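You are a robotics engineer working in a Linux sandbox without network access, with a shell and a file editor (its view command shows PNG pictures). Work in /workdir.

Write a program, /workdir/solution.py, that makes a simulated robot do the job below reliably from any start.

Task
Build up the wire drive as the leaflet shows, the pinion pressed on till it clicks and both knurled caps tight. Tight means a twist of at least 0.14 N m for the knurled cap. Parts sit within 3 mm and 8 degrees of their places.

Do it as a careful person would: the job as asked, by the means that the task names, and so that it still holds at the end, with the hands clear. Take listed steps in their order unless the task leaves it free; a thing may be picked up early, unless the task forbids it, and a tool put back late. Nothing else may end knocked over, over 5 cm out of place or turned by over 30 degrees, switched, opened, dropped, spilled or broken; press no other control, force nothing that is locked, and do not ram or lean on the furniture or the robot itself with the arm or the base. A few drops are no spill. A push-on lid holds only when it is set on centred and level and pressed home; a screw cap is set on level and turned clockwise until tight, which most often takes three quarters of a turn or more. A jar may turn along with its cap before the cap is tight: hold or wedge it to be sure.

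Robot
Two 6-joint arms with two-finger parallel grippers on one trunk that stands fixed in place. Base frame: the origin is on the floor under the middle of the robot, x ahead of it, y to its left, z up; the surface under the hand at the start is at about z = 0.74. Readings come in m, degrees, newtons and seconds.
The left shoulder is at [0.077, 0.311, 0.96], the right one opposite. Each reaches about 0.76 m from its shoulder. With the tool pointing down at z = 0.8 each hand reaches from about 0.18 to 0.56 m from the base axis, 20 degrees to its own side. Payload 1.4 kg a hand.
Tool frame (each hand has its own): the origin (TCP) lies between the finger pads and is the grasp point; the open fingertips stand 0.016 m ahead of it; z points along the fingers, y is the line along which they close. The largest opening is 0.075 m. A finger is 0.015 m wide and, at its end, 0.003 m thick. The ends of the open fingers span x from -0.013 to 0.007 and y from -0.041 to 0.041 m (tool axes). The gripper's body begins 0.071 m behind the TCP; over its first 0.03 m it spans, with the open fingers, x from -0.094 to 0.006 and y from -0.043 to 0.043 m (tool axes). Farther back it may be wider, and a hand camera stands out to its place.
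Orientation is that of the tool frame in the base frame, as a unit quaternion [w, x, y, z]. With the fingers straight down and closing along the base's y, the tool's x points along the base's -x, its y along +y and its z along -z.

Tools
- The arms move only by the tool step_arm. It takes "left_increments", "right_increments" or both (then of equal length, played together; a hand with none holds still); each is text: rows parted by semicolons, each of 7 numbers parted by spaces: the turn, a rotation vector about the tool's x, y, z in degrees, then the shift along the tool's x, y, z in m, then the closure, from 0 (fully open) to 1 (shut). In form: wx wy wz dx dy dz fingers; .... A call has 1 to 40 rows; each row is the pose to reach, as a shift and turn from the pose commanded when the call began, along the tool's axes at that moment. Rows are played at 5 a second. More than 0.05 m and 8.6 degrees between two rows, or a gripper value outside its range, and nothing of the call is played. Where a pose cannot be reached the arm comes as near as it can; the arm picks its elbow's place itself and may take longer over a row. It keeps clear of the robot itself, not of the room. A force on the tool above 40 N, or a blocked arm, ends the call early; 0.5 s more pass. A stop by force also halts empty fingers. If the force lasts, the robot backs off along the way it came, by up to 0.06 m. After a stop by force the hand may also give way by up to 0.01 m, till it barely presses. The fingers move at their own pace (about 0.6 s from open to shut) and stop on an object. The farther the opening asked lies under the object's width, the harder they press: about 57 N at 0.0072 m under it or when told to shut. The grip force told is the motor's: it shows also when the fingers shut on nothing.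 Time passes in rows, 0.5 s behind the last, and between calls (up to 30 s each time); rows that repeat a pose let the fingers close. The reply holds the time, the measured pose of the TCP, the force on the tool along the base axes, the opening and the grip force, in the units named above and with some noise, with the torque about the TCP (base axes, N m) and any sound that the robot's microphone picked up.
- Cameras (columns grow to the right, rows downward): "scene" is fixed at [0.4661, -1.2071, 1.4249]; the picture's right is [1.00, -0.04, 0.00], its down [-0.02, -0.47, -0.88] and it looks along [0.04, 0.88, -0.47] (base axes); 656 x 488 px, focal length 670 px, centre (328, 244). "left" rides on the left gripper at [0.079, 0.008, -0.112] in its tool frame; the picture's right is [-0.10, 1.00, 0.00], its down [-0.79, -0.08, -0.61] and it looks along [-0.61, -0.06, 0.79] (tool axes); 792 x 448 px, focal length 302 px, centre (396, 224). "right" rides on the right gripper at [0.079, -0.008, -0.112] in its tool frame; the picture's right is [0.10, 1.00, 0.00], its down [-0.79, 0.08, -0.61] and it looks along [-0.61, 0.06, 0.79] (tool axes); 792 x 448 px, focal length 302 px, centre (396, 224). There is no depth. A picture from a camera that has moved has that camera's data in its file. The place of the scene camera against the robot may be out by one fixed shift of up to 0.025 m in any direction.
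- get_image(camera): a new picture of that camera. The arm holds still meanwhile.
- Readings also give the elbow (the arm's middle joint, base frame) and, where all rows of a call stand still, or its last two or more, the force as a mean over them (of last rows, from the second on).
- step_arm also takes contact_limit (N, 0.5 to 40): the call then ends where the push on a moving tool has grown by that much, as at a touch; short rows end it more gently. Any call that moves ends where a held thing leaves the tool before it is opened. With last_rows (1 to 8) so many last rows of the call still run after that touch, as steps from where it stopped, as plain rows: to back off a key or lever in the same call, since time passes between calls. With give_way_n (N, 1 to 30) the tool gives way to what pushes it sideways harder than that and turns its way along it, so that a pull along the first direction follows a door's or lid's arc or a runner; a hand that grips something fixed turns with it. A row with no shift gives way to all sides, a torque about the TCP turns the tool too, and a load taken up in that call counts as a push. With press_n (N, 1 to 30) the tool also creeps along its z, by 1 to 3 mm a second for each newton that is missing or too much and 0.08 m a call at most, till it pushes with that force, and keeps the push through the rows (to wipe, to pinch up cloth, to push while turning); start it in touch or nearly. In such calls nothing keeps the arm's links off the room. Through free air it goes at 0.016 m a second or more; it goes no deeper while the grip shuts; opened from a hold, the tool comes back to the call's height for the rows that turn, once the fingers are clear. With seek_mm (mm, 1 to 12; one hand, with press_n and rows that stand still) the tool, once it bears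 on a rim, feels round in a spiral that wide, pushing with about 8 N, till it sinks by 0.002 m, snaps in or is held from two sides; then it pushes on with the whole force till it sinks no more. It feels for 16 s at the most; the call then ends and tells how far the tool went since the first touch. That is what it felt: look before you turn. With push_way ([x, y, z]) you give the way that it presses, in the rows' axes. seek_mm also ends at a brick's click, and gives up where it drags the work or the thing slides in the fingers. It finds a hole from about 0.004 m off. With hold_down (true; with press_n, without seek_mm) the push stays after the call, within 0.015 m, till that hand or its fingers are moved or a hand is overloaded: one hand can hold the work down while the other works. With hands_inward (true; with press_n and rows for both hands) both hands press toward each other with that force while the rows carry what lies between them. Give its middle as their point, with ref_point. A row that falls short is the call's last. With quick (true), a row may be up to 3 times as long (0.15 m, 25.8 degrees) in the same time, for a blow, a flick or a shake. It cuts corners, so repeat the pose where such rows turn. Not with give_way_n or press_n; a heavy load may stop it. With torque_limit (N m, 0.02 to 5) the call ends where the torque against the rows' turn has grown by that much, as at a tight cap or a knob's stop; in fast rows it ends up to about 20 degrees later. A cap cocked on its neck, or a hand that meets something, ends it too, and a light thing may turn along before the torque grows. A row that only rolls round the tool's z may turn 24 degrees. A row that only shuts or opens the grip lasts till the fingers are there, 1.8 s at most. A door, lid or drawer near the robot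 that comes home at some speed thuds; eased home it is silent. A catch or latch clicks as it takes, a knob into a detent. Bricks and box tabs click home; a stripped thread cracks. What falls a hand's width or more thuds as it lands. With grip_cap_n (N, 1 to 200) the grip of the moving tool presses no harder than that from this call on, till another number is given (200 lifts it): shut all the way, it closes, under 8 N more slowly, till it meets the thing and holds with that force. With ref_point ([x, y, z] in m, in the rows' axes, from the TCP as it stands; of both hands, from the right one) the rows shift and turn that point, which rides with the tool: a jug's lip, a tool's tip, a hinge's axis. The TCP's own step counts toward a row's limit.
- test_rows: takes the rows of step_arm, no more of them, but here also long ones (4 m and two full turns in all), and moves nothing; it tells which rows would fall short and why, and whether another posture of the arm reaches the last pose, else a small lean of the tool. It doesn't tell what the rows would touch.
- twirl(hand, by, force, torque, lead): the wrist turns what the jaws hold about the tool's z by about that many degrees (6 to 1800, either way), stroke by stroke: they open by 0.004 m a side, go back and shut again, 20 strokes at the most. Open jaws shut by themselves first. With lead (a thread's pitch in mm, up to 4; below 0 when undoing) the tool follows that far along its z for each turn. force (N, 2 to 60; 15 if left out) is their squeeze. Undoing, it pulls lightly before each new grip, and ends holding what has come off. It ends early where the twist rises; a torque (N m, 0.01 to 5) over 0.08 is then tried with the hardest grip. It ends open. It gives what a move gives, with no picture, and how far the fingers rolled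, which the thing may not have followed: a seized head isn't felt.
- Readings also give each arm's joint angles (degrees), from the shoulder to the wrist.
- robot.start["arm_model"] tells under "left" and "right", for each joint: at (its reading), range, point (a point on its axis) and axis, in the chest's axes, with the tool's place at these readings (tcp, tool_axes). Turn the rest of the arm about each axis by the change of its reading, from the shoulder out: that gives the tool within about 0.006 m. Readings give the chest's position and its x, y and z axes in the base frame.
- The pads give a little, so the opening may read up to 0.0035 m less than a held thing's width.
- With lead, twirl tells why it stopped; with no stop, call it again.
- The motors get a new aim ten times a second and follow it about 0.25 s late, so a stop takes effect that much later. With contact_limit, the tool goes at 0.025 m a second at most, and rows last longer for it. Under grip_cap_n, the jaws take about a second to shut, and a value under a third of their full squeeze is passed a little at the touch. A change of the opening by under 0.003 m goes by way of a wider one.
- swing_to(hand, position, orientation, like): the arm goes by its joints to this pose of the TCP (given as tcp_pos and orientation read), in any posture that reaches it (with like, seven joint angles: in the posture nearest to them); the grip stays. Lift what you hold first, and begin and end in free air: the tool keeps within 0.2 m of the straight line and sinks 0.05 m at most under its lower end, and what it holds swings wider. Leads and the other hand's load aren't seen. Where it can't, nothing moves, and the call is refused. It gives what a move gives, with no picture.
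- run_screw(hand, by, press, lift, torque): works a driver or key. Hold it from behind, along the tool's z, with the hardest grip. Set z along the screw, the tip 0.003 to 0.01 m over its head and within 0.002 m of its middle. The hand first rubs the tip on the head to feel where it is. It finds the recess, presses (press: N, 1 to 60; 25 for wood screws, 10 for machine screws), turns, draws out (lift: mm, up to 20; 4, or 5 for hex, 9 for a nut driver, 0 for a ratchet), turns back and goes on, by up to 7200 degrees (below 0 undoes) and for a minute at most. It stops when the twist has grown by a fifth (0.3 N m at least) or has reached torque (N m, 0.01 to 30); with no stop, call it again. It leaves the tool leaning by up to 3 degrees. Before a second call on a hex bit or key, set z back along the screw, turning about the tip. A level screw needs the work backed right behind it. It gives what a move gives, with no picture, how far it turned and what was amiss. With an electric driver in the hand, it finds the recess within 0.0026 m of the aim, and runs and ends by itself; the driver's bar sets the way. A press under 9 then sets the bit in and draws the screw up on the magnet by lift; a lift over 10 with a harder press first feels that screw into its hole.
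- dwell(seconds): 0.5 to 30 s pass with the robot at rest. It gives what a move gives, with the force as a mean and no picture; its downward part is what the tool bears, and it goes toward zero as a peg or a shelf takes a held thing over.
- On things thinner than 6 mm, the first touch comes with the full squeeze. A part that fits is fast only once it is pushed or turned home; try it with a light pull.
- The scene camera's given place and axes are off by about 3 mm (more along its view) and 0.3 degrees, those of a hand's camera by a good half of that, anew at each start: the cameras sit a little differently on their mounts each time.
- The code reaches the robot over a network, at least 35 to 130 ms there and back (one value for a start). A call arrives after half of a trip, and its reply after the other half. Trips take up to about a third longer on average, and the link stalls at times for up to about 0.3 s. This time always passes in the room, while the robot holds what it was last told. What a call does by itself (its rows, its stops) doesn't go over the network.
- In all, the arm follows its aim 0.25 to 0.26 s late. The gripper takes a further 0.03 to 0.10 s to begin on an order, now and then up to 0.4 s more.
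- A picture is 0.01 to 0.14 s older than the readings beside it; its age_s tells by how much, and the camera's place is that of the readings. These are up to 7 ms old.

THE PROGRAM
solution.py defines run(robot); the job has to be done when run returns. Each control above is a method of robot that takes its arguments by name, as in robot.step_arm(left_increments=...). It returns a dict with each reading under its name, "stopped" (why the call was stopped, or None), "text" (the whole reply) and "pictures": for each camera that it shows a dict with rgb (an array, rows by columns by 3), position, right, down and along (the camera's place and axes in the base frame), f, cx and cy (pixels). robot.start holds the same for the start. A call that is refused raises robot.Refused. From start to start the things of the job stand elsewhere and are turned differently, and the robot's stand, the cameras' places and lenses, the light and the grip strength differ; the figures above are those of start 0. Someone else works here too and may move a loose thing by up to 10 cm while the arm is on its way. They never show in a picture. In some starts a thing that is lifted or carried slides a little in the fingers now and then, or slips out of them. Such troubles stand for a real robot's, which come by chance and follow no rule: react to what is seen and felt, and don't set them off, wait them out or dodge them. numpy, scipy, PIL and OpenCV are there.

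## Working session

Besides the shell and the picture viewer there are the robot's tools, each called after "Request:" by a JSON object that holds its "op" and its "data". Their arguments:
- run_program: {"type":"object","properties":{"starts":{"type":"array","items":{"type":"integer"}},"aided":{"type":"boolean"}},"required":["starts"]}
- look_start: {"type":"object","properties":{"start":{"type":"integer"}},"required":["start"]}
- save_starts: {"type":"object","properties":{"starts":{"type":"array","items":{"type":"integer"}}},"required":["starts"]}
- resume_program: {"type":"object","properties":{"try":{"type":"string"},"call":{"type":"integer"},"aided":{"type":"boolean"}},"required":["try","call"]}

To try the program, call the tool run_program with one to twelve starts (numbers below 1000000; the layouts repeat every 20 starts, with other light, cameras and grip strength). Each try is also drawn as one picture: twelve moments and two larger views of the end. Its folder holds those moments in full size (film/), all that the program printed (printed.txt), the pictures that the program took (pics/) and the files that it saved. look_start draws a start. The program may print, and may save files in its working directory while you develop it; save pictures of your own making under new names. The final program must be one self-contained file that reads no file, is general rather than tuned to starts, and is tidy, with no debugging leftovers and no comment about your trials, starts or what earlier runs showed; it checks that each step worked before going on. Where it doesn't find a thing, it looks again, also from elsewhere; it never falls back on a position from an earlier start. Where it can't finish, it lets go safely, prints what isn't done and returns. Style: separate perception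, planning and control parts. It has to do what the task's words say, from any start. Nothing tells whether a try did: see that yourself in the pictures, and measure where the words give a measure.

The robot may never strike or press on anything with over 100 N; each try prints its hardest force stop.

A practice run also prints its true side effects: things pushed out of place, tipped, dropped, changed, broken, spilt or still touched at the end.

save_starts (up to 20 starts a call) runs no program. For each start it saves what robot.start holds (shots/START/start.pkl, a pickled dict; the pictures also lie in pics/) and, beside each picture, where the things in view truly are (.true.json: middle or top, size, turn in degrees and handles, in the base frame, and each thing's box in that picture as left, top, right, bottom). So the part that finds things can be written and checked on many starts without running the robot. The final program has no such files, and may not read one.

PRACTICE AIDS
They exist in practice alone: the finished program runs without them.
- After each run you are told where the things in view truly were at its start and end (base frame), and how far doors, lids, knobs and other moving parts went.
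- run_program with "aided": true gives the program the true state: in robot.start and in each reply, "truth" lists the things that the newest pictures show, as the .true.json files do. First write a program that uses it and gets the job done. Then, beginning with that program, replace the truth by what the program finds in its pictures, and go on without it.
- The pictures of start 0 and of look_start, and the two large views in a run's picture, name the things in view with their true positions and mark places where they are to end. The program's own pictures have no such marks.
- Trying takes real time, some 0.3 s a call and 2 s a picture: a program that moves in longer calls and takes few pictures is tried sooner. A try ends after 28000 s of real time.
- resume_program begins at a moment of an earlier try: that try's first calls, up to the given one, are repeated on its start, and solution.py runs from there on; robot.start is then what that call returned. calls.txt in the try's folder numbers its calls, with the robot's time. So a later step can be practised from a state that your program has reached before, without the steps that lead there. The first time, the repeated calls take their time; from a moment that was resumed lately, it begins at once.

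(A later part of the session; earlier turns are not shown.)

```bash
cd /workdir && cat src/h_hand.py src/c_models.py
```

```text
# ----------------------------------------------------------------------------
# Control: the arms with their grippers and cameras
# ----------------------------------------------------------------------------

class Trouble(Exception):
    """Something did not go as planned. Its `weight` tells how many attempts it uses up."""

    weight = 1


class NoPath(Trouble):
    """The hand cannot get to a place."""


class NotFound(Trouble):
    """A part shows from nowhere."""

    weight = 5


def camera_pose(picture):
    axes = np.transpose([picture["right"], picture["down"], picture["along"]])
    return pose(picture["position"], Rotation.from_matrix(axes).as_matrix())


class Hand:
    """`reading` and `command` are the tool's poses as the robot has them; `tool` is its true pose in
    the housing's frame, with the `correction` from the last picture. `held` is the pose of the
    `load` in the tool's frame."""

    ROW_TURN, MOST_ROWS = 7.5, 40

    def __init__(self, robot, side, calibration):
        self.robot, self.side, self.calibration = robot, side, calibration
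        self.chain = calibration.chains[side]
        self.opening, self.load, self.hold, self.held, self.partner = FULL_OPENING, None, None, None, None
        self.note(robot.start)
        self.command, self.is_anchored, self.correction = self.reading, False, np.eye(4)
        picture = robot.start["pictures"][side]
        self.stated_mount = self.mount = inverse(self.reading) @ camera_pose(picture)
        self.fingers_found = False
        self.find_fingers(picture)

    def note(self, reply):
        w, x, y, z = reply[self.side + "_orientation"]
        self.angles = np.radians(reply[self.side + "_joint angles"])[Chain.USED]
        self.note_pose(pose(reply[self.side + "_tcp_pos"], Rotation.from_quat([x, y, z, w]).as_matrix()))
        self.gap, self.force = reply[self.side + "_finger_gap"], np.array(reply[self.side + "_force"])
        self.torque = np.array(reply[self.side + "_wrist_torque"])
        self.stopped, self.text = reply["stopped"], reply["text"]

    def note_pose(self, reading):
        self.reading = reading
        self.angles = self.chain.solve([reading], self.angles)[0][0]

    @property
    def tool(self):
        return self.correction @ self.calibration.tools(self.side, self.angles)

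    @property
    def load_frame(self):
        return self.tool @ self.held

    def has_load_at(self, frame):
        """Whether the load is seen at this place; the camera judges direction better than distance."""
        offset, ray = (self.load_frame - frame)[:3, 3], unit((frame - self.tool @ self.mount)[:3, 3])
        return np.linalg.norm(np.cross(offset, ray)) < 0.9 * MM and abs(offset @ ray) < 3.2 * MM

    def burden(self):
        """What the hand holds, as a list of (shape, pose)."""
        return [(self.load.kind.shape, self.load_frame)] if self.load else []

    def cloud(self):
        carried_along = [apply(self.held, self.load.kind.shape.cloud)] if self.load else []
        return np.vstack([hand_cloud(max(self.gap, self.opening))] + carried_along)

    def find_fingers(self, picture):
        """Corrects the camera's place on the gripper by where the fingers show in its picture."""
        doubt = carried(spread(1.5, 0.05), inverse(self.stated_mount))
        fit = search_shape(View(picture, self.stated_mount), finger_pair(self.gap), [np.eye(4)], doubt)
        log('fingers %.2f' % fit.score, mmd(np.eye(4), fit.frame)) #D
        if fit.score > 0.7:
            self.mount, self.fingers_found = inverse(fit.frame) @ self.stated_mount, True

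    def photograph(self):
        picture = self.robot.get_image(camera=self.side)["pictures"][self.side]
        self.note_pose(camera_pose(picture) @ inverse(self.stated_mount))
        if not self.fingers_found and self.opening == FULL_OPENING:
            self.find_fingers(picture)
        return picture

    def view_of(self, picture, things=(), tool=None):
        """A picture of this hand's camera, with the hand and these (shape, pose) as its screens."""
        tool = self.tool if tool is None else tool
        screens = fingers_at(tool, self.gap) + [(PALM, tool)] + list(things)
        return View(picture, tool @ self.mount, [(shape, frame, 1.2 * MM) for shape, frame in screens])

    def send(self, control, path, **arguments):
        """Calls a control that leads the commanded pose along the path; tells whether it got to the end."""
        try:
            reply = control(**arguments)
        except self.robot.Refused as refusal:
            raise Trouble(f"the robot refused a move: {refusal}") from refusal
        self.note(reply)
        self.partner.note(reply)
        log('   ', self.side[0], 'rows' if 'hand' not in arguments else 'swing', len(path) - 1, {k: v for k, v in arguments.items() if np.ndim(v) == 0 and not isinstance(v, str)} or '', 'miss', mm(self.reading[:3, 3] - path[-1][:3, 3]), 'F', self.force, 'T', self.torque * 100, 'gap %.1f' % (self.gap * 1e3), extra(self)) #D
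        if not self.stopped:
            self.command = path[-1]
        elif "row's line" in self.stopped:
            passed = [blend(a, b, share) for a, b in zip(path, path[1:]) for share in np.linspace(0, 1, 9)]
            self.command = min(passed, key=lambda frame: np.dot(distance_between(frame, self.reading), (1, MM)))
        else:
            self.command, self.partner.is_anchored = self.reading, False
        if self.stopped or distance_between(self.command, self.reading)[0] > 8 * MM:
            self.is_anchored = False
        if self.load and not self.opening and (self.gap < self.hold.width / 3 or "left the tool" in self.text):
            self.load = None
            raise Trouble("the part slipped out of the fingers")
        return not self.stopped

    def play(self, readings, **options):
        """Sends the arm through these poses, one a row, and tells whether it got to the end."""
        closure = np.clip(1 - self.opening / FULL_OPENING, 0, 1)
        for first in range(0, len(readings), self.MOST_ROWS):
            path = [self.command] + readings[first:first + self.MOST_ROWS]
            steps = [step_between(self.command, reading) for reading in path[1:]]
            rows = ";".join(" ".join(f"{v:.5f}" for v in (*np.degrees(s[3:]), *s[:3], closure)) for s in steps)
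            if not self.send(self.robot.step_arm, path, **{self.side + "_increments": rows}, **options):
                return False
        return True

    def anchor(self):
        """Rows are steps from the commanded pose, which no reading tells and a stop leaves in doubt.
        This sets it anew; the hand must be in free air."""
        if not self.is_anchored and self.chain.room(self.angles) > 10:
            x, y, z, w = Rotation.from_matrix(self.command[:3, :3]).as_quat()
            like = np.zeros(7)
            like[Chain.USED] = np.degrees(self.angles)
            self.is_anchored = True
            self.send(self.robot.swing_to, [self.command] * 2, hand=self.side, position=self.command[:3, 3].tolist(),
                      orientation=[w, x, y, z], like=like.tolist())

    def follow(self, postures, pace=35 * MM):
        """Moves through free air along straight lines in joint space, easing in and out."""
        self.anchor()
        corners = np.vstack([self.angles, postures])
        fine = np.vstack([np.linspace(a, b, 20, endpoint=False) for a, b in zip(corners, corners[1:])] + [corners[-1]])
        tools = self.chain.tool(fine)
        moves = np.array([distance_between(a, b) for a, b in zip(tools, tools[1:])])
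        progress = np.r_[0, np.cumsum(np.maximum(moves[:, 0] / pace, moves[:, 1] / self.ROW_TURN))]
        lengths = np.r_[0.4, np.ones(int(np.ceil(progress[-1]))), 0.45, 0.15, 0.0]
        marks = np.cumsum(lengths) / lengths.sum() * progress[-1]
        rows = self.chain.tool(np.transpose([np.interp(marks, progress, joint) for joint in fine.T]))
        if not self.play(list(rows)):
            raise Trouble("the arm met something on its way")
        self.anchor()

    def line(self, *targets, pace=8 * MM, turn_pace=5.0, onward=False, **options):
        """Moves the tool along straight lines through these true poses. Going `onward`, the way that
        it came, it will trail its command much as it does now, and aims off for that."""
        lead = onward * 0.8 * (self.command - self.reading)[:3, 3]
        postures, reached = self.calibration.readings_for(self.side, inverse(self.correction) @ targets, self.angles)
        if not reached.all():
            raise Trouble("a pose is out of reach")
        corners, rows = [self.command] + [shifted(tool, lead) for tool in self.chain.tool(postures)], []
        for start, end in zip(corners, corners[1:]):
            count = 1 + int(np.max(np.divide(distance_between(start, end), (pace, turn_pace))))
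            rows += [blend(start, end, (k + 1) / count) for k in range(count)]
        return self.play(rows, **options)

    def reach(self, *targets, closely=True, **options):
        """Like line, but makes up for ending a little off, and tells whether the tool got there."""
        self.line(*targets, **options)
        log('  at grip', mmd(targets[-1], self.tool)) #D
        for slack, onward in (((1.8 if closely else 3.0) * MM, True), (3.0 * MM, False)):
            if slack < distance_between(self.tool, targets[-1])[0] < 5.5 * MM:
                self.line(targets[-1], onward=onward, contact_limit=10)
                log('  at grip', mmd(targets[-1], self.tool)) #D
        return distance_between(self.tool, targets[-1])[0] < 3.5 * MM

    def carry(self, *frames, **options):
        """Moves the load along straight lines through these poses."""
        return self.line(*(frame @ inverse(self.held) for frame in frames), **options)

    def relax(self):
        """Takes the strain out of the arm."""
        self.line(self.tool, pace=4 * MM)

    def set_opening(self, opening, **options):
        self.opening = opening
        self.play([self.command], **options)

    def grasp(self, width, force):
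        """Shuts the fingers, and tells whether they hold something that wide; if not, opens them again."""
        opening = self.opening
        self.set_opening(0.0, grip_cap_n=force)
        if abs(self.gap + 1.3 * MM - width) < 2.5 * MM:
            return True
        self.set_opening(opening)
        return False

    def heard(self, *sounds):
        return any(sound in line for line in self.text.splitlines() if line.startswith("heard") for sound in sounds)


class Rig:
    """Both hands. One works at a time, while the other waits out of its way."""

    PARKING = ((0.25, 0.46, 1.0), 20, 0)

    def __init__(self, robot):
        self.calibration = Calibration({side: Chain(robot.start, side) for side in ("right", "left")})
        self.hands = {side: Hand(robot, side, self.calibration) for side in self.calibration.chains}
        for hand, partner in itertools.permutations(self.hands.values()):
            hand.partner = partner
        self.scene, self.planner, self.active = Scene(), Planner(self.calibration), None

    def terrain(self, without=None):
        return Terrain(self.scene.things(without))

    def station(self, hand, position, yaw, tilt, midline=0.0):
        """A pose that is given in the base frame for the left hand, and mirrored for the right."""
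        x, y, z = position
        if hand.side == "right":
            y, yaw = midline - y, -yaw
        return inverse(self.calibration.housing) @ pose((x, y, z), tool_rotation(yaw, tilt))

    def travel(self, hand, goal):
        if self.active is not hand:
            self.park()
        self.active, hand.correction = hand, np.eye(4)
        postures = self.planner.route(hand.side, hand.angles, goal, hand.cloud(), self.terrain())
        if postures is None:
            raise NoPath("there is no free path")
        hand.follow(postures)

    def park(self):
        if self.active:
            self.travel(self.active, self.station(self.active, *self.PARKING))
        self.active = None


# ----------------------------------------------------------------------------
# Models of the housing, the hand and the parts. The housing's origin lies on
# its plate between the two studs, x to the back and y to the inlet; a part's
# origin lies under its bore or body, with the axes that it has when fitted.
# ----------------------------------------------------------------------------

PLATE_HEIGHT = 68 * MM
HOLDER_HEIGHT = 17.5 * MM
BENCH = -PLATE_HEIGHT
FULL_OPENING = 75 * MM
HOVER = 13 * MM
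THREAD_LENGTH, THREAD_PITCH = 5 * MM, 1.25 * MM


def housing_shape():
    front, back, half, thickness, corner = -37.6, 72.7, 107.7, 10.0, 7
    outline = [(x, side * y) for side in (1, -1) for x, y in
               ((front, half - 4), (front + 4, half), (back - 4, half), (back, half - 4))]
    shape = Shape().solid([(x, y, z) for x, y in outline for z in (0, -thickness)])
    for start, end, outward in (((front, corner - half), (front, half - corner), (-1, 0)),
                                ((back, corner - half), (back, half - corner), (1, 0)),
                                ((front + corner, -half), (back - corner, -half), (0, -1)),
                                ((front + corner, half), (back - corner, half), (0, 1))):
        shape.line((*start, -0.3), (*end, -0.3), (*outward, 1), Shape.OUTLINE, 0.3)
        shape.line((*start, -thickness), (*end, -thickness), (*outward, -1), Shape.OUTLINE, 0.3)
    shape.slot((15.4, 22.2), (-7.2, 7.2), 0).slot((15.5, 22.1), (84.8, 99.2), 0)
    shape.pin(-14, 0, 3.9, 0, 14.9, 2.8, foot=Shape.NOOK)
    for side in (1, -1):
        shape.pin(0, side * 32, 4.9, 0, 23.9, 2.8, foot=Shape.NOOK).pin(0, side * 32, 4, 23.9, 29.7, 2.8, foot=None)
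        shape.pin(-10, side * 68, 8, 0, 15, foot=Shape.NOOK, head=None)
        shape.pin(-10, side * 68, 4, 15, 35.6, 2.8, foot=Shape.NOOK)
        shape.pin(52, side * 13, 3.9, 0, 30.6, 2.8, foot=Shape.NOOK)
        shape.mass((front, back), (side * 102, side * 108), (-68, -thickness))
        shape.mass((front, back), (side * 108, side * 128), (-68, -60))
    shape.rod((18.8, -57, 16.7), (18.8, -123.7, 16.7), 2.5, 0.3).mass((8, 30), (-102, -82), (0, 26))
    return shape.mass((-38, 45), (-28, 28), (-62, -thickness)).mass((45, 125), (-27, 27), (-68, -12)).done(20)


def finger_shape(side):
    """One finger, its inner face at y = 0. A section: z, back and front x, inner y, thickness there."""
    sections = ((15.5, -6.6, 5.3, 0, 3, 3), (-12.4, -29.6, 6.3, 0.6, 5, 7.1),
                (-36, -51, 7, 2.2, 8, 16.2), (-57, -75, 7, 2.2, 22, 27))
    rings = [np.array([(back, side * inner, z), (front, side * inner, z),
                       (back, side * thin, z), (front, side * thick, z)])
             for z, back, front, inner, thin, thick in sections]
    shape = Shape()
    for low, high in zip(rings, rings[1:]):
        shape.solid(np.vstack([low, high]))
        if high[0, 2] > -40:
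            shape.line(low[3], high[3], (1, side, 0.3), Shape.OUTLINE)
        if high[0, 2] > -20:
            shape.line(low[0], high[0], (-1, -side, 0.5), Shape.OUTLINE)
            shape.line(low[0], low[1], (0, -side, 1), Shape.OUTLINE).line(low[1], low[3], (1, 0, 1), Shape.OUTLINE)
    return shape.mass((-94, 7), (0, side * 27), (-57, -68)).done(3.5)


HOUSING = housing_shape()
FINGERS = {side: finger_shape(side) for side in (1, -1)}
PALM = Shape().mass((-94, 7), (-55, 55), (-100, -61)).done(7)
CAMERA = [(x, y, z) for x, z in ((96, -98), (61, -124), (76, -144), (111, -117)) for y in (-26, 26)]
WRIST = Shape().pin(-44, 0, 36, -205, -100, head=None, foot=None, sides=False).solid(CAMERA).mass(
    (-10, 80), (-18, 18), (-140, -118)).done(8)
HOLDER = Shape().mass((-17, 17), (-31, 31), (-17.5, 0)).done(20)


def fingers_at(tool, opening):
    return [(shape, tool @ pose((0, side * opening / 2, 0))) for side, shape in FINGERS.items()]


def hand_cloud(opening):
    fingers = [apply(frame, shape.cloud) for shape, frame in fingers_at(np.eye(4), opening)]
    return np.vstack(fingers + [PALM.cloud, WRIST.cloud])


def finger_pair(opening):
    """The outlines of both fingers as one shape, in the tool's frame."""
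    shape = Shape().mass((-94, 7), (-55, 55), (-100, -57))
    for side, finger in FINGERS.items():
        shape.rows += [rows + np.r_[0, side * opening / 2, np.zeros(10), 1, 0] for rows in finger.rows]
    return shape.done(50)


def pressure_arm_shape(side):
    def joined(middle):
        return abs(middle[1] - side * 26) < 0.5 or abs(middle[1]) < 6 or middle[0] < -16

    def on_seam(middle):
        return abs(middle[2] - 21) < 0.1

    x, y = -17.6, side * 19.4
    shape = Shape().pin(0, 0, 8.2, 0, 33, 0.3).mark(4.5, top=33, bottom=0)
    shape.pin(x, y, 6.7, 0, 9.2, head=None).pin(x, y, 15, 9.2, 20.7, 0.3)
    shape.pin(x, y, 7.4, 20.7, 33, foot=Shape.NOOK, head=None).ring((x, y, 33), 3.7, Shape.PAINT)
    shape.prism([(a, side * b) for a, b in ((6.3, 5), (1.6, 26), (-19.3, 26), (-18.7, 12.6), (-6.5, 5.2))],
                22.2, 33, creases=True, bare=joined)
    shape.prism([(a, side * b) for a, b in ((1.6, 26), (-19.3, 26), (-12, 49.8), (-0.4, 49.8))],
                22.2, 33, creases=True, bare=lambda middle: abs(middle[1] - side * 26) < 0.5)
    shape.box((-12, -0.4), sorted((side * 45.7, side * 66.5)), (0, 21), creases=True, bare=on_seam)
    prong = ((66.5, 21), (66.5, 33), (61, 33), (59.1, 30.2), (59.1, 21))
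    return shape.block([(a, side * b, z) for a in (-12, -0.4) for b, z in prong], creases=True, bare=on_seam).done()


def guide_shape(half):
    body = Shape().box((-6, 6), (-half, half), (0, 24.6), 1.0)
    for side in (1, -1):
        body.line((side * 5.2, 1 - half, 23.8), (side * 5.2, half - 1, 23.8), (side, 0, 1), Shape.NOOK, softness=3)
        body.line((-5, side * (half - 0.8), 23.8), (5, side * (half - 0.8), 23.8), (0, side, 1), Shape.NOOK, softness=3)
        body.ring((0, side * (half + 0.1), 14.5), 1.1, (0.4, 1.1), axis=np.array([0, side, 0]))
    return body.box((-3, 3), (-6.8, 6.8), (-6.9, 0), bare=lambda middle: middle[2] > -1).done()


def toothed_shape(radius, height):
    disc = Shape().pin(0, 0, radius, 0, height, head=None, foot=None)
    return disc.ring((0, 0, height), radius - 0.1, Shape.OUTLINE, 1).ring((0, 0, 0), radius - 0.1, Shape.OUTLINE, 1, upward=-1)


class Hold:
    """A way to grip a part (mm): the point between the pads, the hand's yaws in the part's frame,
    the width gripped, how much wider the jaws may open, and how the hand may roll about the part's x."""

    def __init__(self, middle, yaws, width, play=16, cost=0.0, rolls=(0,)):
        self.middle, self.yaws, self.cost, self.rolls = np.array(middle) * MM, yaws, cost, rolls
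        self.width, self.play = width * MM, play * MM


class Kind:
    """A kind of part. `spots` tells what shows at some points on and around it, `spare_holds` how
    else to grip it once it has fallen, `entry` how far over its seat it meets its pin or slot, `rest`
    how high it stands in its holder, and `swing` which way it turns on its pin to clear the feed roll."""

    def __init__(self, name, shape, spots, holds, spare_holds, entry, is_round=False, is_reversible=False,
                 rest=0.0, swing=0):
        self.name, self.shape, self.holds, self.spare_holds = name, shape, holds, spare_holds
        self.spots = {stuff: np.array(points) * MM for stuff, points in spots.items()}
        self.is_round, self.is_reversible = is_round, is_reversible
        self.entry, self.rest, self.swing = entry * MM, rest, swing
        self.height = shape.corners[:, 2].max()
        self.yaws = [0] if is_round else range(-90, 90, 6) if rest else range(0, 360, 6)

    def spun_like(self, frame, other):
        """A round part's pose, turned about its own axis as the other pose is."""
        return frame @ level_pose((0, 0, 0), self.is_round * yaw_of(inverse(frame) @ other))

    def rolled(self, frame, angle):
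        """The pose turned about the x axis through the part's middle."""
        return turned_about(frame, apply(frame, self.shape.middle), turn(frame[:3, 0] * np.radians(angle)))

    def right_way_up(self, frame):
        return self.rolled(frame, 180) if self.is_reversible and frame[2, 2] < 0 else frame

    def resting_on(self, frame, height):
        return raised(frame, height - apply(frame, self.shape.corners)[:, 2].min())

    def is_laid_out(self, frame):
        """Whether the part stands upright on the bench or in its holder."""
        return lean_of(frame) < 0.1 and abs(frame[2, 3] - BENCH - self.rest) < 0.5 * MM

    def settled(self, frame):
        """A measured pose, made exact if the part seems to stand upright on a level or to touch one."""
        if lean_of(frame) < 5:
            middle = apply(frame, self.shape.middle)
            frame = turned_about(frame, middle, turn(np.cross(frame[:3, 2], UP)))
            if abs(frame[2, 3] - BENCH - self.rest) < 3 * MM:
                return level_pose((*frame[:2, 3], BENCH + self.rest), yaw_of(frame))
        touching = (self.resting_on(frame, height) for height in (BENCH, 0.0))
        return next((other for other in touching if -2.5 * MM < (other - frame)[2, 3] < 5 * MM), frame)


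def circle(radius, z, count=8):
    return [(x, y, z) for x, y, _ in Shape.spokes(UP, count) * radius]


def pressure_arm(name, side):
    steel = [(0, 7, 33), (-6, 12, 33), (-4, 20, 33), (-12, 26, 33), (-4, 30, 33), (-10, 35, 33), (-6, 46, 33),
             (-6, 63, 33), (-27, 19, 21), (-24, 27, 21), (-24, 11, 21), (0, -6, 33)]
    around = [(15, 0), (0, -15), (-16, -8), (-40, 19), (-34, 36), (-20, 50), (-6, 74), (8, 56), (9, 35), (12, 18)]
    spots = {"steel": [(x, side * y, z) for x, y, z in steel], "bench": [(x, side * y, 0) for x, y in around]}
    holds = [Hold((-3.5, side * 21.6, 29.5), [0, 180], 59.7, 3.5, 6),
             Hold((-11, side * 19.4, 29.5), [side * -78, side * 102], 27.5),
             Hold((-8.5, side * 9.4, 29.5), [side * 45, side * -135], 41.8, 12, 5)]
    any_yaw = range(0, 360, 15)
    spare_holds = [Hold((-17.6, side * 19.4, 15), any_yaw, 30, 8), Hold((-12.6, side * 13.9, 15), holds[2].yaws, 49.4),
                   Hold((0, 0, 8), any_yaw, 16.4, 8, 8), Hold((0, 0, 26), any_yaw, 16.4, 8, 8),
                   Hold((-6.2, side * 56.1, 10), [0, 180], 20.8, 8, 10), Hold((-6.2, side * 56.1, 14), [90, -90], 11.6, 8, 10)]
    return Kind(name, pressure_arm_shape(side), spots, holds, spare_holds, 31, swing=-side)


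def guide(name, half, stuff):
    spots = {stuff: [(x, y, z) for x in (-3, 3) for y in (-7, 0, 7) for z in (8, 22)],
             "wood": [(x, y, 0) for x, y in ((-11, -11), (-11, 11), (11, -11), (11, 11), (0, -17), (0, 17))]}
    holds = [Hold((0, 0, 18), [0, 180], 2 * half), Hold((2.5, 0, 20.5), [0], 2 * half, cost=2),
             Hold((0, 0, 18), [90, -90], 12, cost=6)]
    spare_holds = [Hold((x, 0, z), [0, 180], 2 * half, cost=18 - z) for x in (-3.5, 3.5) for z in (8, 18)]
    spare_holds += [Hold((0, y, z), [90, -90], 12, cost=18 - z) for y in (-4, 4) for z in (8, 18)]
    spare_holds += [Hold((0, y, 8.85), [0], 31.5, cost=12, rolls=(90, -90)) for y in (-4, 0, 4)]
    return Kind(name, guide_shape(half), spots, holds, spare_holds, 7, rest=HOLDER_HEIGHT)


PINION = Kind("pinion", toothed_shape(14.65, 8.5).pin(0, 0, 9, 8.5, 19.7, foot=None, head=None)
              .mark(8, top=20.85).mark(4.1, bottom=0).done(),
              {"steel": circle(4, 21, 4) + circle(11, 8.5), "bench": circle(21, 0)},
              [Hold((0, 0, 17.5), [0], 18)], [Hold((0, 0, z), [0], 27.5, 14) for z in (2, 4.5)], 14, True)
GEAR = Kind("drive gear", toothed_shape(21.93, 8.9).pin(0, 0, 9.15, 8.9, 22, 1.2, foot=Shape.NOOK)
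            .mark(5.05, top=22, bottom=0).done(), {"cream": circle(16, 9, 12), "bench": circle(28, 0)},
            [Hold((0, 0, 17.5), [0], 18)], [Hold((0, 0, 4.5), [0], 41.5, 14)], 29.5, True)
ROLL = Kind("feed roll", Shape().pin(0, 0, 18.55, -0.3, 12, 1.5).mark(12.8, top=12, bottom=-0.3)
            .mark(15.9, top=12, bottom=-0.3).mark(9.3, top=11.4, bottom=0.3).done(),
            {"orange": circle(14.5, 12, 12), "bench": circle(25, 0)},
            [Hold((0, 0, 8.5), [0], 37, 14)], [], 13, True, is_reversible=True)
CAP = Kind("knurled cap", Shape().pin(0, 0, 13, -0.1, 15.7, 0.2, head=Shape.CREASE, foot=Shape.CREASE)
           .mark(4.1, bottom=0).done(),
           {"black": circle(9, 15, 6) + circle(9, 4, 6), "bench": circle(19, 0)},
           [Hold((0, 0, 11), [0], 26)], [Hold((0, 0, z), [0], 26) for z in (4.5, 7.8)], 7, True)
BLUE_GUIDE, BRASS_GUIDE = guide("blue wire guide", 9.9, "blue"), guide("brass wire guide", 10.9, "brass")
INLET_ARM, OUTLET_ARM = pressure_arm("inlet pressure arm", 1), pressure_arm("outlet pressure arm", -1)
TENSIONER = Kind("tensioner", Shape().pin(0, 0, 8, 0, 21.3, 0.3, head=Shape.CREASE, foot=Shape.CREASE).mark(4.2, top=21.3, bottom=0)
                 .rod((8, 0, 10.7), (64.2, 0, 10.7), 2.9, foot=None, head=None)
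                 .rod((64.2, 0, 10.7), (96.4, 0, 10.7), 10.75, 2.5).done(),
                 {"red": [(x, y, 13) for x in (84, 92) for y in (-5, 5)],
                  "shiny": [(x, 0, 11) for x in (-4, 4, 16, 28, 40, 52)],
                  "bench": [(x, y, 0) for x, y in ((-15, 0), (20, -11), (20, 11), (45, -11), (45, 11), (105, 0))]},
                 [Hold((34, 0, 11), [0, 180], 6), Hold((0, 0, 14), range(-60, 61, 10), 16, cost=8)],
                 [Hold((x, 0, 10.7), [0, 180], 6, 12, rolls=range(-60, 61, 10)) for x in (34, 50)], 21, is_reversible=True)

# The leaflet's steps: a kind of part, and where its origin sits on the housing (mm).
STEPS = [(PINION, (-14, 0, 0)), (GEAR, (0, 32, 0)), (GEAR, (0, -32, 0)), (ROLL, (0, 32, 9)), (ROLL, (0, -32, 9)),
         (BLUE_GUIDE, (18.8, 92, 0)), (BRASS_GUIDE, (18.8, 0, 0)), (CAP, (0, 32, 22.6)), (CAP, (0, -32, 22.6)),
         (INLET_ARM, (52, 13, 0)), (OUTLET_ARM, (52, -13, 0)), (TENSIONER, (-10, 68, 15)), (TENSIONER, (-10, -68, 15))]
```

```bash
cd /workdir && cat t33.py lg.sh; ls runs | tail -12; for r in runs/038_*; do echo == $r; grep -E "DROPAT|TROUBLE|HOOK|EXAMINE|Not done" $r/printed.txt | cut -c1-200 | head -60; done
```

```text
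from kv import *
import types,random
L=pickle.load(open('layouts.pkl','rb'));start=pickle.load(open('runs/007_start0/start.pkl','rb'))
C=Calibration({s:Chain(start,s) for s in('left','right')});C.housing=HTRUE;P=Planner(C)
def com(kind):
    hs=[ConvexHull(s[3]) for s in kind.shape.solids];w=np.array([h.volume for h in hs])
    return sum(a*s[3].mean(0) for a,s in zip(w,kind.shape.solids))/w.sum()
def settle(kind,frame,ground):
    c=com(kind);V=kind.shape.corners-c;R=frame[:3,:3].copy();u=R[2].copy();u0=u.copy()
    for st in [0.03]*150+[0.01]*30+[0.003]*30+[0.0007]*20:
        cand=unit(np.vstack([u,u+st*Shape.spokes(u,48)]));u=cand[np.argmin((-V@cand.T).max(0)+1e-9*np.arange(49))]
    ax=np.cross(R@u,UP);R=turn(unit(ax)*np.arccos(np.clip(u@u0,-1,1)))@R
    f=pose(apply(frame,c),R)@pose(-c);return kind.settled(kind.right_way_up(kind.resting_on(f,ground)))
def routes(m,p,S):
    park=inverse(HTRUE)@pose((0.25,0.46*(1 if m.side=='left' else -1),1.0),tool_rotation(20*(1 if m.side=='left' else -1),0));q=lambda T:P.postures(m.side,[T])[0][0]
    a,b=m.source@m.grip.tool,m.target@m.grip.tool;w=m.grip.hold.width;bad=''
    if P.route(m.side,q(park),backed_off(a,0.045),hand_cloud(w+0.01),Terrain(S.things())) is None: bad+=' NOPATH1'
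    cl=np.vstack([hand_cloud(w),apply(inverse(m.grip.tool),p.kind.shape.cloud)])
    if P.route(m.side,q(raised(a,p.rise-0.002)),raised(b,(p.kind.entry if m.target[2,3]>-0.01 else 0)+HOVER),cl,Terrain(S.things(p))) is None: bad+=' NOPATH2'
    return bad
def mkjob(S):
    job=Job.__new__(Job);job.scene=S;job.planner=P;job.rig=types.SimpleNamespace(terrain=lambda w=None:Terrain(S.things(w)));return job
def trial(seed,names):
    rnd=np.random.default_rng(seed);n=int(rnd.integers(20));idx=[i for i,(k,_) in enumerate(STEPS) if not names or any(a in k.name for a in names)];i=idx[seed%len(idx)]
    S=Scene();S.loose=tparts(L[n]);S.holders={p.kind:p.frame for p in S.loose if p.kind.rest}
    for p in S.loose: p.frame=p.kind.settled(p.frame)
    for k,pos in STEPS[:i]:
        ps=S.loose_of(k)
        if ps: S.loose.remove(ps[0])
        S.fitted.append(Part(k,pose(np.array(pos)*MM)))
    kind,pos=STEPS[i];seat=pose(np.array(pos)*MM)
    if not S.loose_of(kind): return
    p=S.loose_of(kind)[0];T=Terrain(S.things(p));src=p.middle
    for _ in range(300):
        at=src+(seat[:3,3]-src)*rnd.uniform(0,1)+rnd.normal(0,0.025,3);ground=0.0 if HOUSING.gap(at[None]*(1,1,0))<=1e-4 else BENCH
        f=settle(kind,pose(at,Rotation.random(random_state=rnd).as_matrix())@pose(-kind.shape.middle),ground)
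        if T.clearance(raised(f,1.5*MM)[None],kind.shape.cloud,0)[0]>0: break
    else: return
    p.frame=f;job=mkjob(S);out='%d L%d %s %s lean %.0f:'%(seed,n,kind.name,mm(p.middle).astype(int),lean_of(f));t=time.time();end='ENDLESS'
    S.loose=[q for q in S.loose]
    for it in range(6):
        q,m=job.plan(kind,seat)
        if q is not p: end='ok';break
        if not m:
            h=P.hook(p,Terrain(S.things(p)))
            if not h: end='STUCK';break
            out+=' hook';p.frame=shifted(p.frame,h[2]*0.75);g=0.0 if HOUSING.gap(p.middle[None]*(1,1,0))<=1e-4 else BENCH;p.frame=settle(kind,p.frame,g);continue
        w=lambda F:180-lean_of(F@m.grip.tool)
        out+=' [%s h%d %d/%d sl %.0f>%.0f c%.0f%s'%(m.side[0],(kind.holds+kind.spare_holds).index(m.grip.hold),m.grip.yaw,m.grip.tilt,w(m.source),w(m.target),m.cost,routes(m,p,S))
        if np.allclose(m.target[:3,3],seat[:3,3]): out+=' seat]';end='ok';break
        p.frame=m.target if lean_of(m.target)<0.1 else settle(kind,m.target,BENCH);out+=' %.0f>%.0f]'%(lean_of(m.target),lean_of(p.frame))
    print(out,end,'%.0fs'%(time.time()-t),flush=True)
if __name__=='__main__':
    for seed in range(int(sys.argv[1]),int(sys.argv[2]),2): trial(seed,sys.argv[3:])
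for d in "$@"; do echo "== $d"; grep -E "^(TROUBLE|HOOK|END|EXAMINE|DROPAT|Traceback)|^STEP.*(leans [1-9]|leans 0 [1-9]|-68\. *\] cost)" runs/$d/log.txt | sed 's/ call [0-9]* t=\([0-9]*\) cpu=[0-9]*/ t\1/' | cut -c1-200; done
035_start31
036_start1
036_start15
036_start16
037_start41
037_start42
037_start43
037_start44
038_start44
038_start45
038_start46
038_start47
== runs/038_start44
Not done: blue wire guide (no grip suits the part)
Not done: tensioner (no grip suits the part)
== runs/038_start45
== runs/038_start46
Not done: knurled cap (the part does not go onto its seat)
Not done: knurled cap (the part does not go onto its seat)
Not done: inlet pressure arm (the part was not found)
== runs/038_start47
Not done: knurled cap (the part was not found)
```

```bash
cd /workdir && ./lg.sh 038_start44 038_start46 038_start47 | cut -c1-170 | head -150
```

```text
== 038_start44
DROPAT blue wire guide row 6 of 18 [  30.3 -128.6   75.5] t317
TROUBLE forced slip t321
EXAMINE blue wire guide [   1.8 -145.6  -52.9] 3 [62, 10, 63, 63, -4, 7] [  -2.2 -142.6  -62.4] lean 90.6 TRUE [ 1.2 -0.4  0.4] tilt 90 t353
TROUBLE no grip suits the part t353
EXAMINE blue wire guide [  -2.7 -142.8  -62.9] 3 [68, 61, 63, 62, 68, 62] [  -2.  -142.3  -62.5] lean 91.1 TRUE [ 1.  -0.7  0.5] tilt 90 t418
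TROUBLE no grip suits the part t418
EXAMINE blue wire guide [ -13.6 -136.   -49.5] 3 [53, 56, 60, 61, 17, 9] [  -2.4 -142.5  -62.2] lean 90.7 TRUE [ 1.4 -0.5  0.2] tilt 90 t475
TROUBLE no grip suits the part t475
EXAMINE blue wire guide [  -2.9 -143.   -61.8] 3 [56, 23, 57, 57, 57, 56] [  -2.4 -142.8  -62.2] lean 90.3 TRUE [ 1.4 -0.2  0.2] tilt 90 t537
TROUBLE no grip suits the part t537
EXAMINE blue wire guide [  -3.5 -143.5  -59. ] 3 [56, 56, 15, 22, 63, 64] [  -2.  -142.7  -62.6] lean 92.8 TRUE [ 1.  -0.3  0.6] tilt 90 t597
TROUBLE no grip suits the part t597
EXAMINE blue wire guide [  -4.1 -143.6  -58.5] 3 [57, 56, 67, 67, 56, 67] [  -2.3 -143.1  -61.9] lean 91.6 TRUE [ 1.3  0.1 -0.1] tilt 90 t654
TROUBLE no grip suits the part t654
DROPAT brass wire guide row 6 of 13 [  0.4 -96.5  90.9] t698
TROUBLE forced slip t702
EXAMINE brass wire guide [ -18.  -133.9  -50.3] 3 [2, 40, 50, 23, 61, 1] [  21.2 -145.6  -62.9] lean 89.3 TRUE [-42.2  12.6   3.9] tilt 95 t740
STEP brass wire guide right hold 11 0 -40 leans 89 50 yaws -33 -20 from [  27.8 -151.5  -60.4] to [-140.  -160.   -58.1] cost 232 t740
TROUBLE the grip does not suit the part as it lies t772
STEP brass wire guide right hold 11 0 -45 leans 89 50 yaws -32 -20 from [  25.2 -157.6  -60.4] to [-140.  -160.   -58.3] cost 227 t772
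EXAMINE brass wire guide [ -31.8 -140.1  -48.4] 3 [61, 61, 35, 50, 11, 16] [ -28.7 -132.6  -59.2] lean 97.2 TRUE [-0.3 -0.4  0.2] tilt 95 t831
HOOK brass wire guide right [ -36.6 -128.6  -57.3] [-59.9  -4.2   0. ] t831
EXAMINE brass wire guide [ -32.4 -135.   -58.4] 3 [52, 52, 55, 55, 54, 47] [ -32.3 -134.7  -59.7] lean 90.1 TRUE [0.3 0.7 0.7] tilt 90 t909
HOOK brass wire guide right [ -40.  -130.4  -60.1] [-60.   0.   0.] t909
EXAMINE brass wire guide [ -83.8 -140.   -57.1] 3 [76, 75, 51, 73, 78, 79] [ -82.4 -139.2  -62.8] lean 92.4 TRUE [0.4 0.2 0.8] tilt 90 t986
STEP brass wire guide left hold 6 180 135 leans 92 85 yaws 165 -120 from [ -90.9 -136.7  -60.6] to [-80. 200. -62.] cost 289 t986
EXAMINE brass wire guide [-78.1 209.7 -60.6] 3 [85, 80, 85, 80, 87, 80] [-77.9 208.3 -60.6] lean 90.1 TRUE [-0.1 -0.3 -1.4] tilt 90 t1075
STEP brass wire guide left hold 6 180 60 leans 90 5 yaws -114 -120 from [-82.6 200.8 -60.4] to [-140.   260.   -60.9] cost 122 t1075
TROUBLE the part slipped out of the fingers t1122
EXAMINE brass wire guide [-65.4 229.7 -58.6] 3 [65, 40, 80, 66, 74, 79] [-63.9 230.7 -61.4] lean 90.9 TRUE [-0.1 -0.7 -0.6] tilt 90 t1151
STEP brass wire guide left hold 6 180 60 leans 91 5 yaws -132 -120 from [-69.5 223.8 -61. ] to [-140.   260.   -60.9] cost 128 t1151
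EXAMINE brass wire guide [-141.7  262.7  -53.2] 3 [97, 98, 97, 97, 98, 97] [-142.7  262.5  -50.2] lean 0.4 TRUE [-1.3 -0.5 -1.8] tilt 0 t1231
DROPAT knurled cap row 10 of 15 [ 3.6 37.4 82.6] t1311
TROUBLE forced slip t1315
EXAMINE knurled cap [16.1 87.1 15.3] 3 [-13, -48, 3, 50, -28, -41] [27.4 77.   7.8] lean 2.0 TRUE [-0.4 -0.   0.2] tilt 0 t1357
HOOK inlet pressure arm right [ 117.9 -117.3  -68. ] [-14.5 -58.2   0. ] t1809
STEP inlet pressure arm right hold 2 45 30 leans 0 0 yaws -1 20 from [ 106.9 -163.5  -68. ] to [ -80. -100.  -68.] cost 35 t1836
DROPAT outlet pressure arm row 10 of 13 [ 36.4 -60.2  87.7] t1938
TROUBLE forced slip t1943
EXAMINE outlet pressure arm [ 38.7 -56.2  20.7] 3 [213, 212, 212] [ 39.1 -56.1  20.1] lean 14.9 TRUE [-0.1  0.1 -0.1] tilt 14 t1973
STEP outlet pressure arm right hold 0 0 44 leans 15 0 yaws 25 0 from [ 33.7 -25.8   2.1] to [ 52. -13.   0.] cost 18 t1973
DROPAT tensioner row 10 of 19 [  6.4 -84.1  80.8] t2053
TROUBLE forced slip t2057
EXAMINE tensioner [131.4 -58.1 -58.3] 1 [19, 17] [132.4 -60.7 -55. ] lean 76.1 TRUE [ 3.6  3.7 -2. ] tilt 105 t2085
EXAMINE tensioner [ 106.2 -142.7   30.2] 2 [] t2109
EXAMINE tensioner [135.4 -58.6 -56. ] 1 [24, 21] [135.5 -57.7 -57. ] lean 76.7 TRUE [ 0.5  0.7 -0. ] tilt 105 t2137
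TROUBLE no grip suits the part t2137
EXAMINE tensioner [ 185.5 -196.   -48.4] 2 [6, 6] [ 191.3 -199.3  -49.3] lean 42.5 TRUE [-55.3 142.3  -7.7] tilt 105 t2190
EXAMINE tensioner [134.2 -58.7 -55.9] 1 [23, 20] [133.1 -59.5 -55.7] lean 77.4 TRUE [ 2.9  2.5 -1.3] tilt 105 t2227
EXAMINE tensioner [137.3 -57.8 -57.1] 1 [21, 16] [131.1 -60.2 -55.4] lean 76.2 TRUE [ 4.9  3.2 -1.6] tilt 105 t2251
EXAMINE tensioner [116.6 -91.  -40.3] 3 [21, 10, 9, -2] [134.5 -58.  -56.7] lean 76.0 TRUE [ 1.5  1.  -0.3] tilt 105 t2275
EXAMINE tensioner [ 176.4 -129.1  -40.3] 2 [26, 23] [133.3 -57.8 -58. ] lean 74.8 TRUE [2.7 0.8 1. ] tilt 105 t2380
TROUBLE no grip suits the part t2380
EXAMINE tensioner [136.9 -57.  -57.8] 1 [] t2420
EXAMINE tensioner [173.6  -9.5 -54.5] 0 [] t2429
EXAMINE tensioner [133.5 -59.2 -55.4] 1 [21, 17] [133.3 -58.1 -56.8] lean 71.2 TRUE [ 2.7  1.1 -0.2] tilt 105 t2465
EXAMINE tensioner [132.8 -60.8 -55.7] 1 [18, 19] [135.  -57.5 -56.6] lean 86.5 TRUE [ 1.   0.5 -0.4] tilt 105 t2493
EXAMINE tensioner [135.7 -58.8 -56.5] 1 [22, 20] [132.8 -58.5 -56.5] lean 77.0 TRUE [ 3.2  1.5 -0.5] tilt 105 t2514
TROUBLE the part was not found t2555
EXAMINE tensioner [137.4 -57.5 -57.6] 1 [25, 23] [134.7 -57.6 -56.6] lean 88.1 TRUE [ 1.3  0.6 -0.4] tilt 105 t2628
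TROUBLE no grip suits the part t2628
END t2652
== 038_start46
DROPAT knurled cap row 10 of 16 [-12.2  43.2 143.4] t414
TROUBLE forced slip t418
EXAMINE knurled cap [47.4 99.9 13.9] 3 [6, -25] [  0.7 115.4  14.7] lean 46.1 TRUE [ 48.3 -50.4  -6.7] tilt 180 t456
EXAMINE knurled cap [49.9 65.5  8.3] 3 [85, 65, 85, -47, 85, 65] [48.8 65.3  8.5] lean 179.5 TRUE [ 0.2 -0.3 -0.5] tilt 180 t522
STEP knurled cap right hold 1 0 -130 leans 180 90 yaws -63 100 from [48.9 65.3 15.8] to [-140.  -40.  -55.] cost 304 t522
EXAMINE knurled cap [-132.9  -49.3  -52.4] 3 [99, 88, 99, 86, 100, 86] [-131.1  -48.1  -55.2] lean 89.8 TRUE [ 0.1 -0.9  0.2] tilt 90 t609
STEP knurled cap right hold 0 0 55 leans 90 0 yaws -79 30 from [-132.4  -40.4  -55.1] to [ 0.  32.  22.6] cost 19 t609
TROUBLE the part does not go onto its seat t721
EXAMINE knurled cap [-134.6  -45.6  -52.6] 3 [104, 90, 105, 89, 105, 90] [-133.2  -44.6  -55.3] lean 89.9 TRUE [-0.8 -1.4  0.3] tilt 90 t771
STEP knurled cap right hold 0 0 55 leans 90 0 yaws -78 30 from [-134.5  -36.9  -55.1] to [ 0.  32.  22.6] cost 19 t771
TROUBLE the part does not go onto its seat t887
EXAMINE knurled cap [-135.1  -41.7  -52.6] 3 [100, 26, 101, 87, 101, 87] [-133.4  -40.8  -55.6] lean 89.9 TRUE [-0.6 -1.2  0.6] tilt 90 t933
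STEP knurled cap right hold 0 0 55 leans 90 0 yaws -83 30 from [-134.7  -33.1  -55.3] to [ 0.  32.  22.6] cost 19 t933
TROUBLE the part does not go onto its seat t1043
EXAMINE knurled cap [-135.8  -37.9  -52.8] 3 [102, 90, 102, 90, 103, 91] [-134.4  -36.8  -55.5] lean 89.9 TRUE [-0.6 -1.2  0.5] tilt 90 t1090
STEP knurled cap right hold 0 0 55 leans 90 0 yaws -85 30 from [-135.6  -29.1  -55.4] to [ 0.  32.  22.6] cost 19 t1090
TROUBLE the part does not go onto its seat t1197
EXAMINE knurled cap [-137.   -33.4  -52.6] 3 [101, 89, 102, 88, 102, 89] [-135.6  -32.2  -55.5] lean 89.9 TRUE [-0.4 -0.8  0.5] tilt 90 t1246
STEP knurled cap right hold 0 0 55 leans 90 0 yaws -84 30 from [-136.8  -24.5  -55.3] to [ 0.  32.  22.6] cost 19 t1246
TROUBLE the part does not go onto its seat t1352
EXAMINE knurled cap [-136.3  -30.2  -52.5] 3 [103, 90, 103, 89, 103, 90] [-135.   -29.1  -55. ] lean 89.9 TRUE [-0.  -0.9  0. ] tilt 90 t1399
STEP knurled cap right hold 0 0 55 leans 90 0 yaws -78 30 from [-136.2  -21.4  -55.1] to [ 0.  32.  22.6] cost 19 t1399
TROUBLE the part does not go onto its seat t1505
EXAMINE knurled cap [-138.5  -28.7  -52.4] 3 [95, 82, 94, 82, 95, 83] [-137.   -27.4  -55.1] lean 89.9 TRUE [ 0.  -0.6  0.1] tilt 90 t1550
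STEP knurled cap right hold 0 0 55 leans 90 0 yaws -83 30 from [-138.3  -19.7  -55. ] to [  0.  -32.   22.6] cost 19 t1550
TROUBLE the part does not go onto its seat t1654
EXAMINE knurled cap [-139.6  -25.5  -52.5] 3 [99, 86, 98, 85, 99, 87] [-138.   -24.5  -55.4] lean 89.9 TRUE [ 0.  -0.5  0.4] tilt 90 t1700
STEP knurled cap right hold 0 0 55 leans 90 0 yaws -78 30 from [-139.2  -16.8  -55.1] to [  0.  -32.   22.6] cost 19 t1700
TROUBLE the part does not go onto its seat t1810
EXAMINE knurled cap [-139.4  -23.2  -52.1] 3 [103, 90, 104, 91, 103, 91] [-137.8  -22.   -55. ] lean 89.9 TRUE [-0.2 -1.   0. ] tilt 90 t1857
STEP knurled cap right hold 0 0 55 leans 90 0 yaws -82 30 from [-138.9  -14.3  -55.2] to [  0.  -32.   22.6] cost 19 t1857
TROUBLE the part does not go onto its seat t1973
EXAMINE knurled cap [-132.   -20.   -53.6] 3 [103, 91, 104, 91, 104, 91] [-131.1  -19.2  -55.4] lean 89.9 TRUE [ 0.1 -0.8  0.4] tilt 90 t2022
STEP knurled cap right hold 0 0 55 leans 90 0 yaws -85 30 from [-132.1  -11.5  -55. ] to [  0.  -32.   22.6] cost 19 t2022
TROUBLE the part does not go onto its seat t2130
EXAMINE knurled cap [-133.3  -14.4  -54.1] 3 [107, 93, 107, 92, 107, 93] [-132.5  -14.   -55.4] lean 89.8 TRUE [-0.5 -1.   0.4] tilt 90 t2177
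STEP knurled cap right hold 0 0 55 leans 90 0 yaws -81 30 from [-133.6   -6.3  -55.2] to [  0.  -32.   22.6] cost 19 t2177
TROUBLE the part does not go onto its seat t2293
EXAMINE knurled cap [-132.8  -12.6  -52.9] 3 [99, 32, 98, 85, 85, 5] [-131.6  -11.7  -55.1] lean 89.9 TRUE [-0.4 -1.3  0.1] tilt 90 t2340
STEP knurled cap right hold 0 0 55 leans 90 0 yaws -79 30 from [-132.7   -4.   -55.1] to [  0.  -32.   22.6] cost 19 t2340
TROUBLE the part does not go onto its seat t2452
EXAMINE knurled cap [-125.    -6.6  -54.1] 3 [108, 95, 108, 93, 108, 95] [-124.8   -6.4  -54.9] lean 89.8 TRUE [-0.2 -0.6 -0.1] tilt 90 t2498
STEP knurled cap right hold 0 0 55 leans 90 0 yaws -83 30 from [-125.8    1.4  -55.2] to [  0.  -32.   22.6] cost 19 t2498
TROUBLE the part does not go onto its seat t2602
DROPAT inlet pressure arm row 6 of 14 [124.  -41.3  80.2] t2635
TROUBLE forced slip t2639
EXAMINE inlet pressure arm [214.1  25.9 -41.8] 0 [] t2657
EXAMINE inlet pressure arm [224.8  52.6 -49.8] 0 [] t2669
EXAMINE inlet pressure arm [-49.1  -9.3  28.8] 3 [] t2789
TROUBLE the part was not found t2893
EXAMINE inlet pressure arm [223.   28.8 -48.3] 0 [] t2906
EXAMINE inlet pressure arm [214.8  36.3 -43.4] 0 [] t2942
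EXAMINE inlet pressure arm [   4.2 -123.    29.2] 3 [] t3044
EXAMINE inlet pressure arm [234.9  95.1 -37.8] 0 [] t3077
EXAMINE inlet pressure arm [ 13.1 141.9  18.3] 3 [] t3200
EXAMINE inlet pressure arm [-46.5 -16.1  29.3] 3 [] t3246
TROUBLE the part was not found t3246
DROPAT outlet pressure arm row 7 of 13 [ 51.  -58.2 122.2] t3283
TROUBLE forced slip t3287
EXAMINE outlet pressure arm [ 213.8 -229.8  -52.3] 1 [87] [ 214.6 -231.2  -53.3] lean 0.3 TRUE [-0.6  2.2  1.3] tilt 0 t3311
TROUBLE the part does not sit right t3366
STEP outlet pressure arm right hold 0 0 25 leans 1 0 yaws 8 0 from [ 51.6 -12.8  -0.5] to [ 52. -13.   0.] cost 13 t3366
DROPAT tensioner row 8 of 20 [  32.5 -167.4   70.1] t3423
TROUBLE forced slip t3427
EXAMINE tensioner [  17.9 -199.   -58.1] 3 [144, 144, 146, 145, 138, 142] [  17.2 -198.8  -57.2] lean 83.5 TRUE [-0.2 -1.2 -0.8] tilt 90 t3458
STEP tensioner right hold 2 180 160 leans 83 63 yaws -74 0 from [  -7.7 -161.   -60.1] to [-140.  -160.   -60.9] cost 240 t3458
EXAMINE tensioner [-101.8 -141.9  -58.3] 3 [170, 161, 170, 122, 170, 90] [-102.2 -141.8  -58. ] lean 73.8 TRUE [ 0.2 -0.2  1. ] tilt 75 t3541
STEP tensioner right hold 2 0 0 leans 74 0 yaws 10 40 from [-147.5 -139.5  -60.3] to [-140. -160.  -68.] cost 23 t3541
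EXAMINE tensioner [-104.7 -132.6  -57. ] 3 [142, 140, 141, 69, 141, 135] [-104.8 -132.7  -57. ] lean 1.6 TRUE [ 0.8  0.7 -0. ] tilt 0 t3622
DROPAT tensioner row 11 of 19 [  24.1 -122.6   73.7] t3698
TROUBLE forced slip t3703
EXAMINE tensioner [  31.1 -149.3  -57.4] 3 [155, 152, 155, 97, 155, 102] [  31.1 -149.4  -57.1] lean 74.9 TRUE [ 0.9 -0.6  0.1] tilt 75 t3734
STEP tensioner right hold 2 0 0 leans 75 0 yaws -16 40 from [  -8.4 -127.1  -59.9] to [-140. -100.  -68.] cost 22 t3734
EXAMINE tensioner [-106.5  -72.3  -56.2] 3 [158, 154, 157, 64, 157, 64] [-106.1  -72.1  -56.8] lean 1.2 TRUE [ 0.1  0.1 -0.2] tilt 0 t3815
END t3878
== 038_start47
DROPAT pinion row 6 of 16 [-36.   49.9 116.7] t142
TROUBLE forced slip t146
TROUBLE a pose is out of reach t146
EXAMINE pinion [ 149.5 -132.6  -54.2] 2 [3, 13, 33] [ 125.7 -120.2  -52.7] lean 45.5 TRUE [-214.7  196.2   -5.3] tilt 0 t169
STEP pinion right hold 0 0 75 leans 46 20 yaws 14 100 from [ 118.7 -120.1  -57.6] to [-140. -100.  -63.] cost 160 t169
TROUBLE the fingers missed the part t194
EXAMINE pinion [  69.3 -198.7  -54.5] 3 [-3, 9, 9, 4] [  77.1 -198.9  -59.7] lean 141.9 TRUE [-166.1  274.9    1.7] tilt 0 t218
EXAMINE pinion [-89.4  75.5 -57.5] 3 [70, 10, 71, 71, 6] [-89.1  76.4 -58.2] lean 0.2 TRUE [ 0.1 -0.4  0.2] tilt 0 t258
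DROPAT drive gear row 6 of 15 [ 13.4 146.5  54.7] t329
TROUBLE forced slip t333
```

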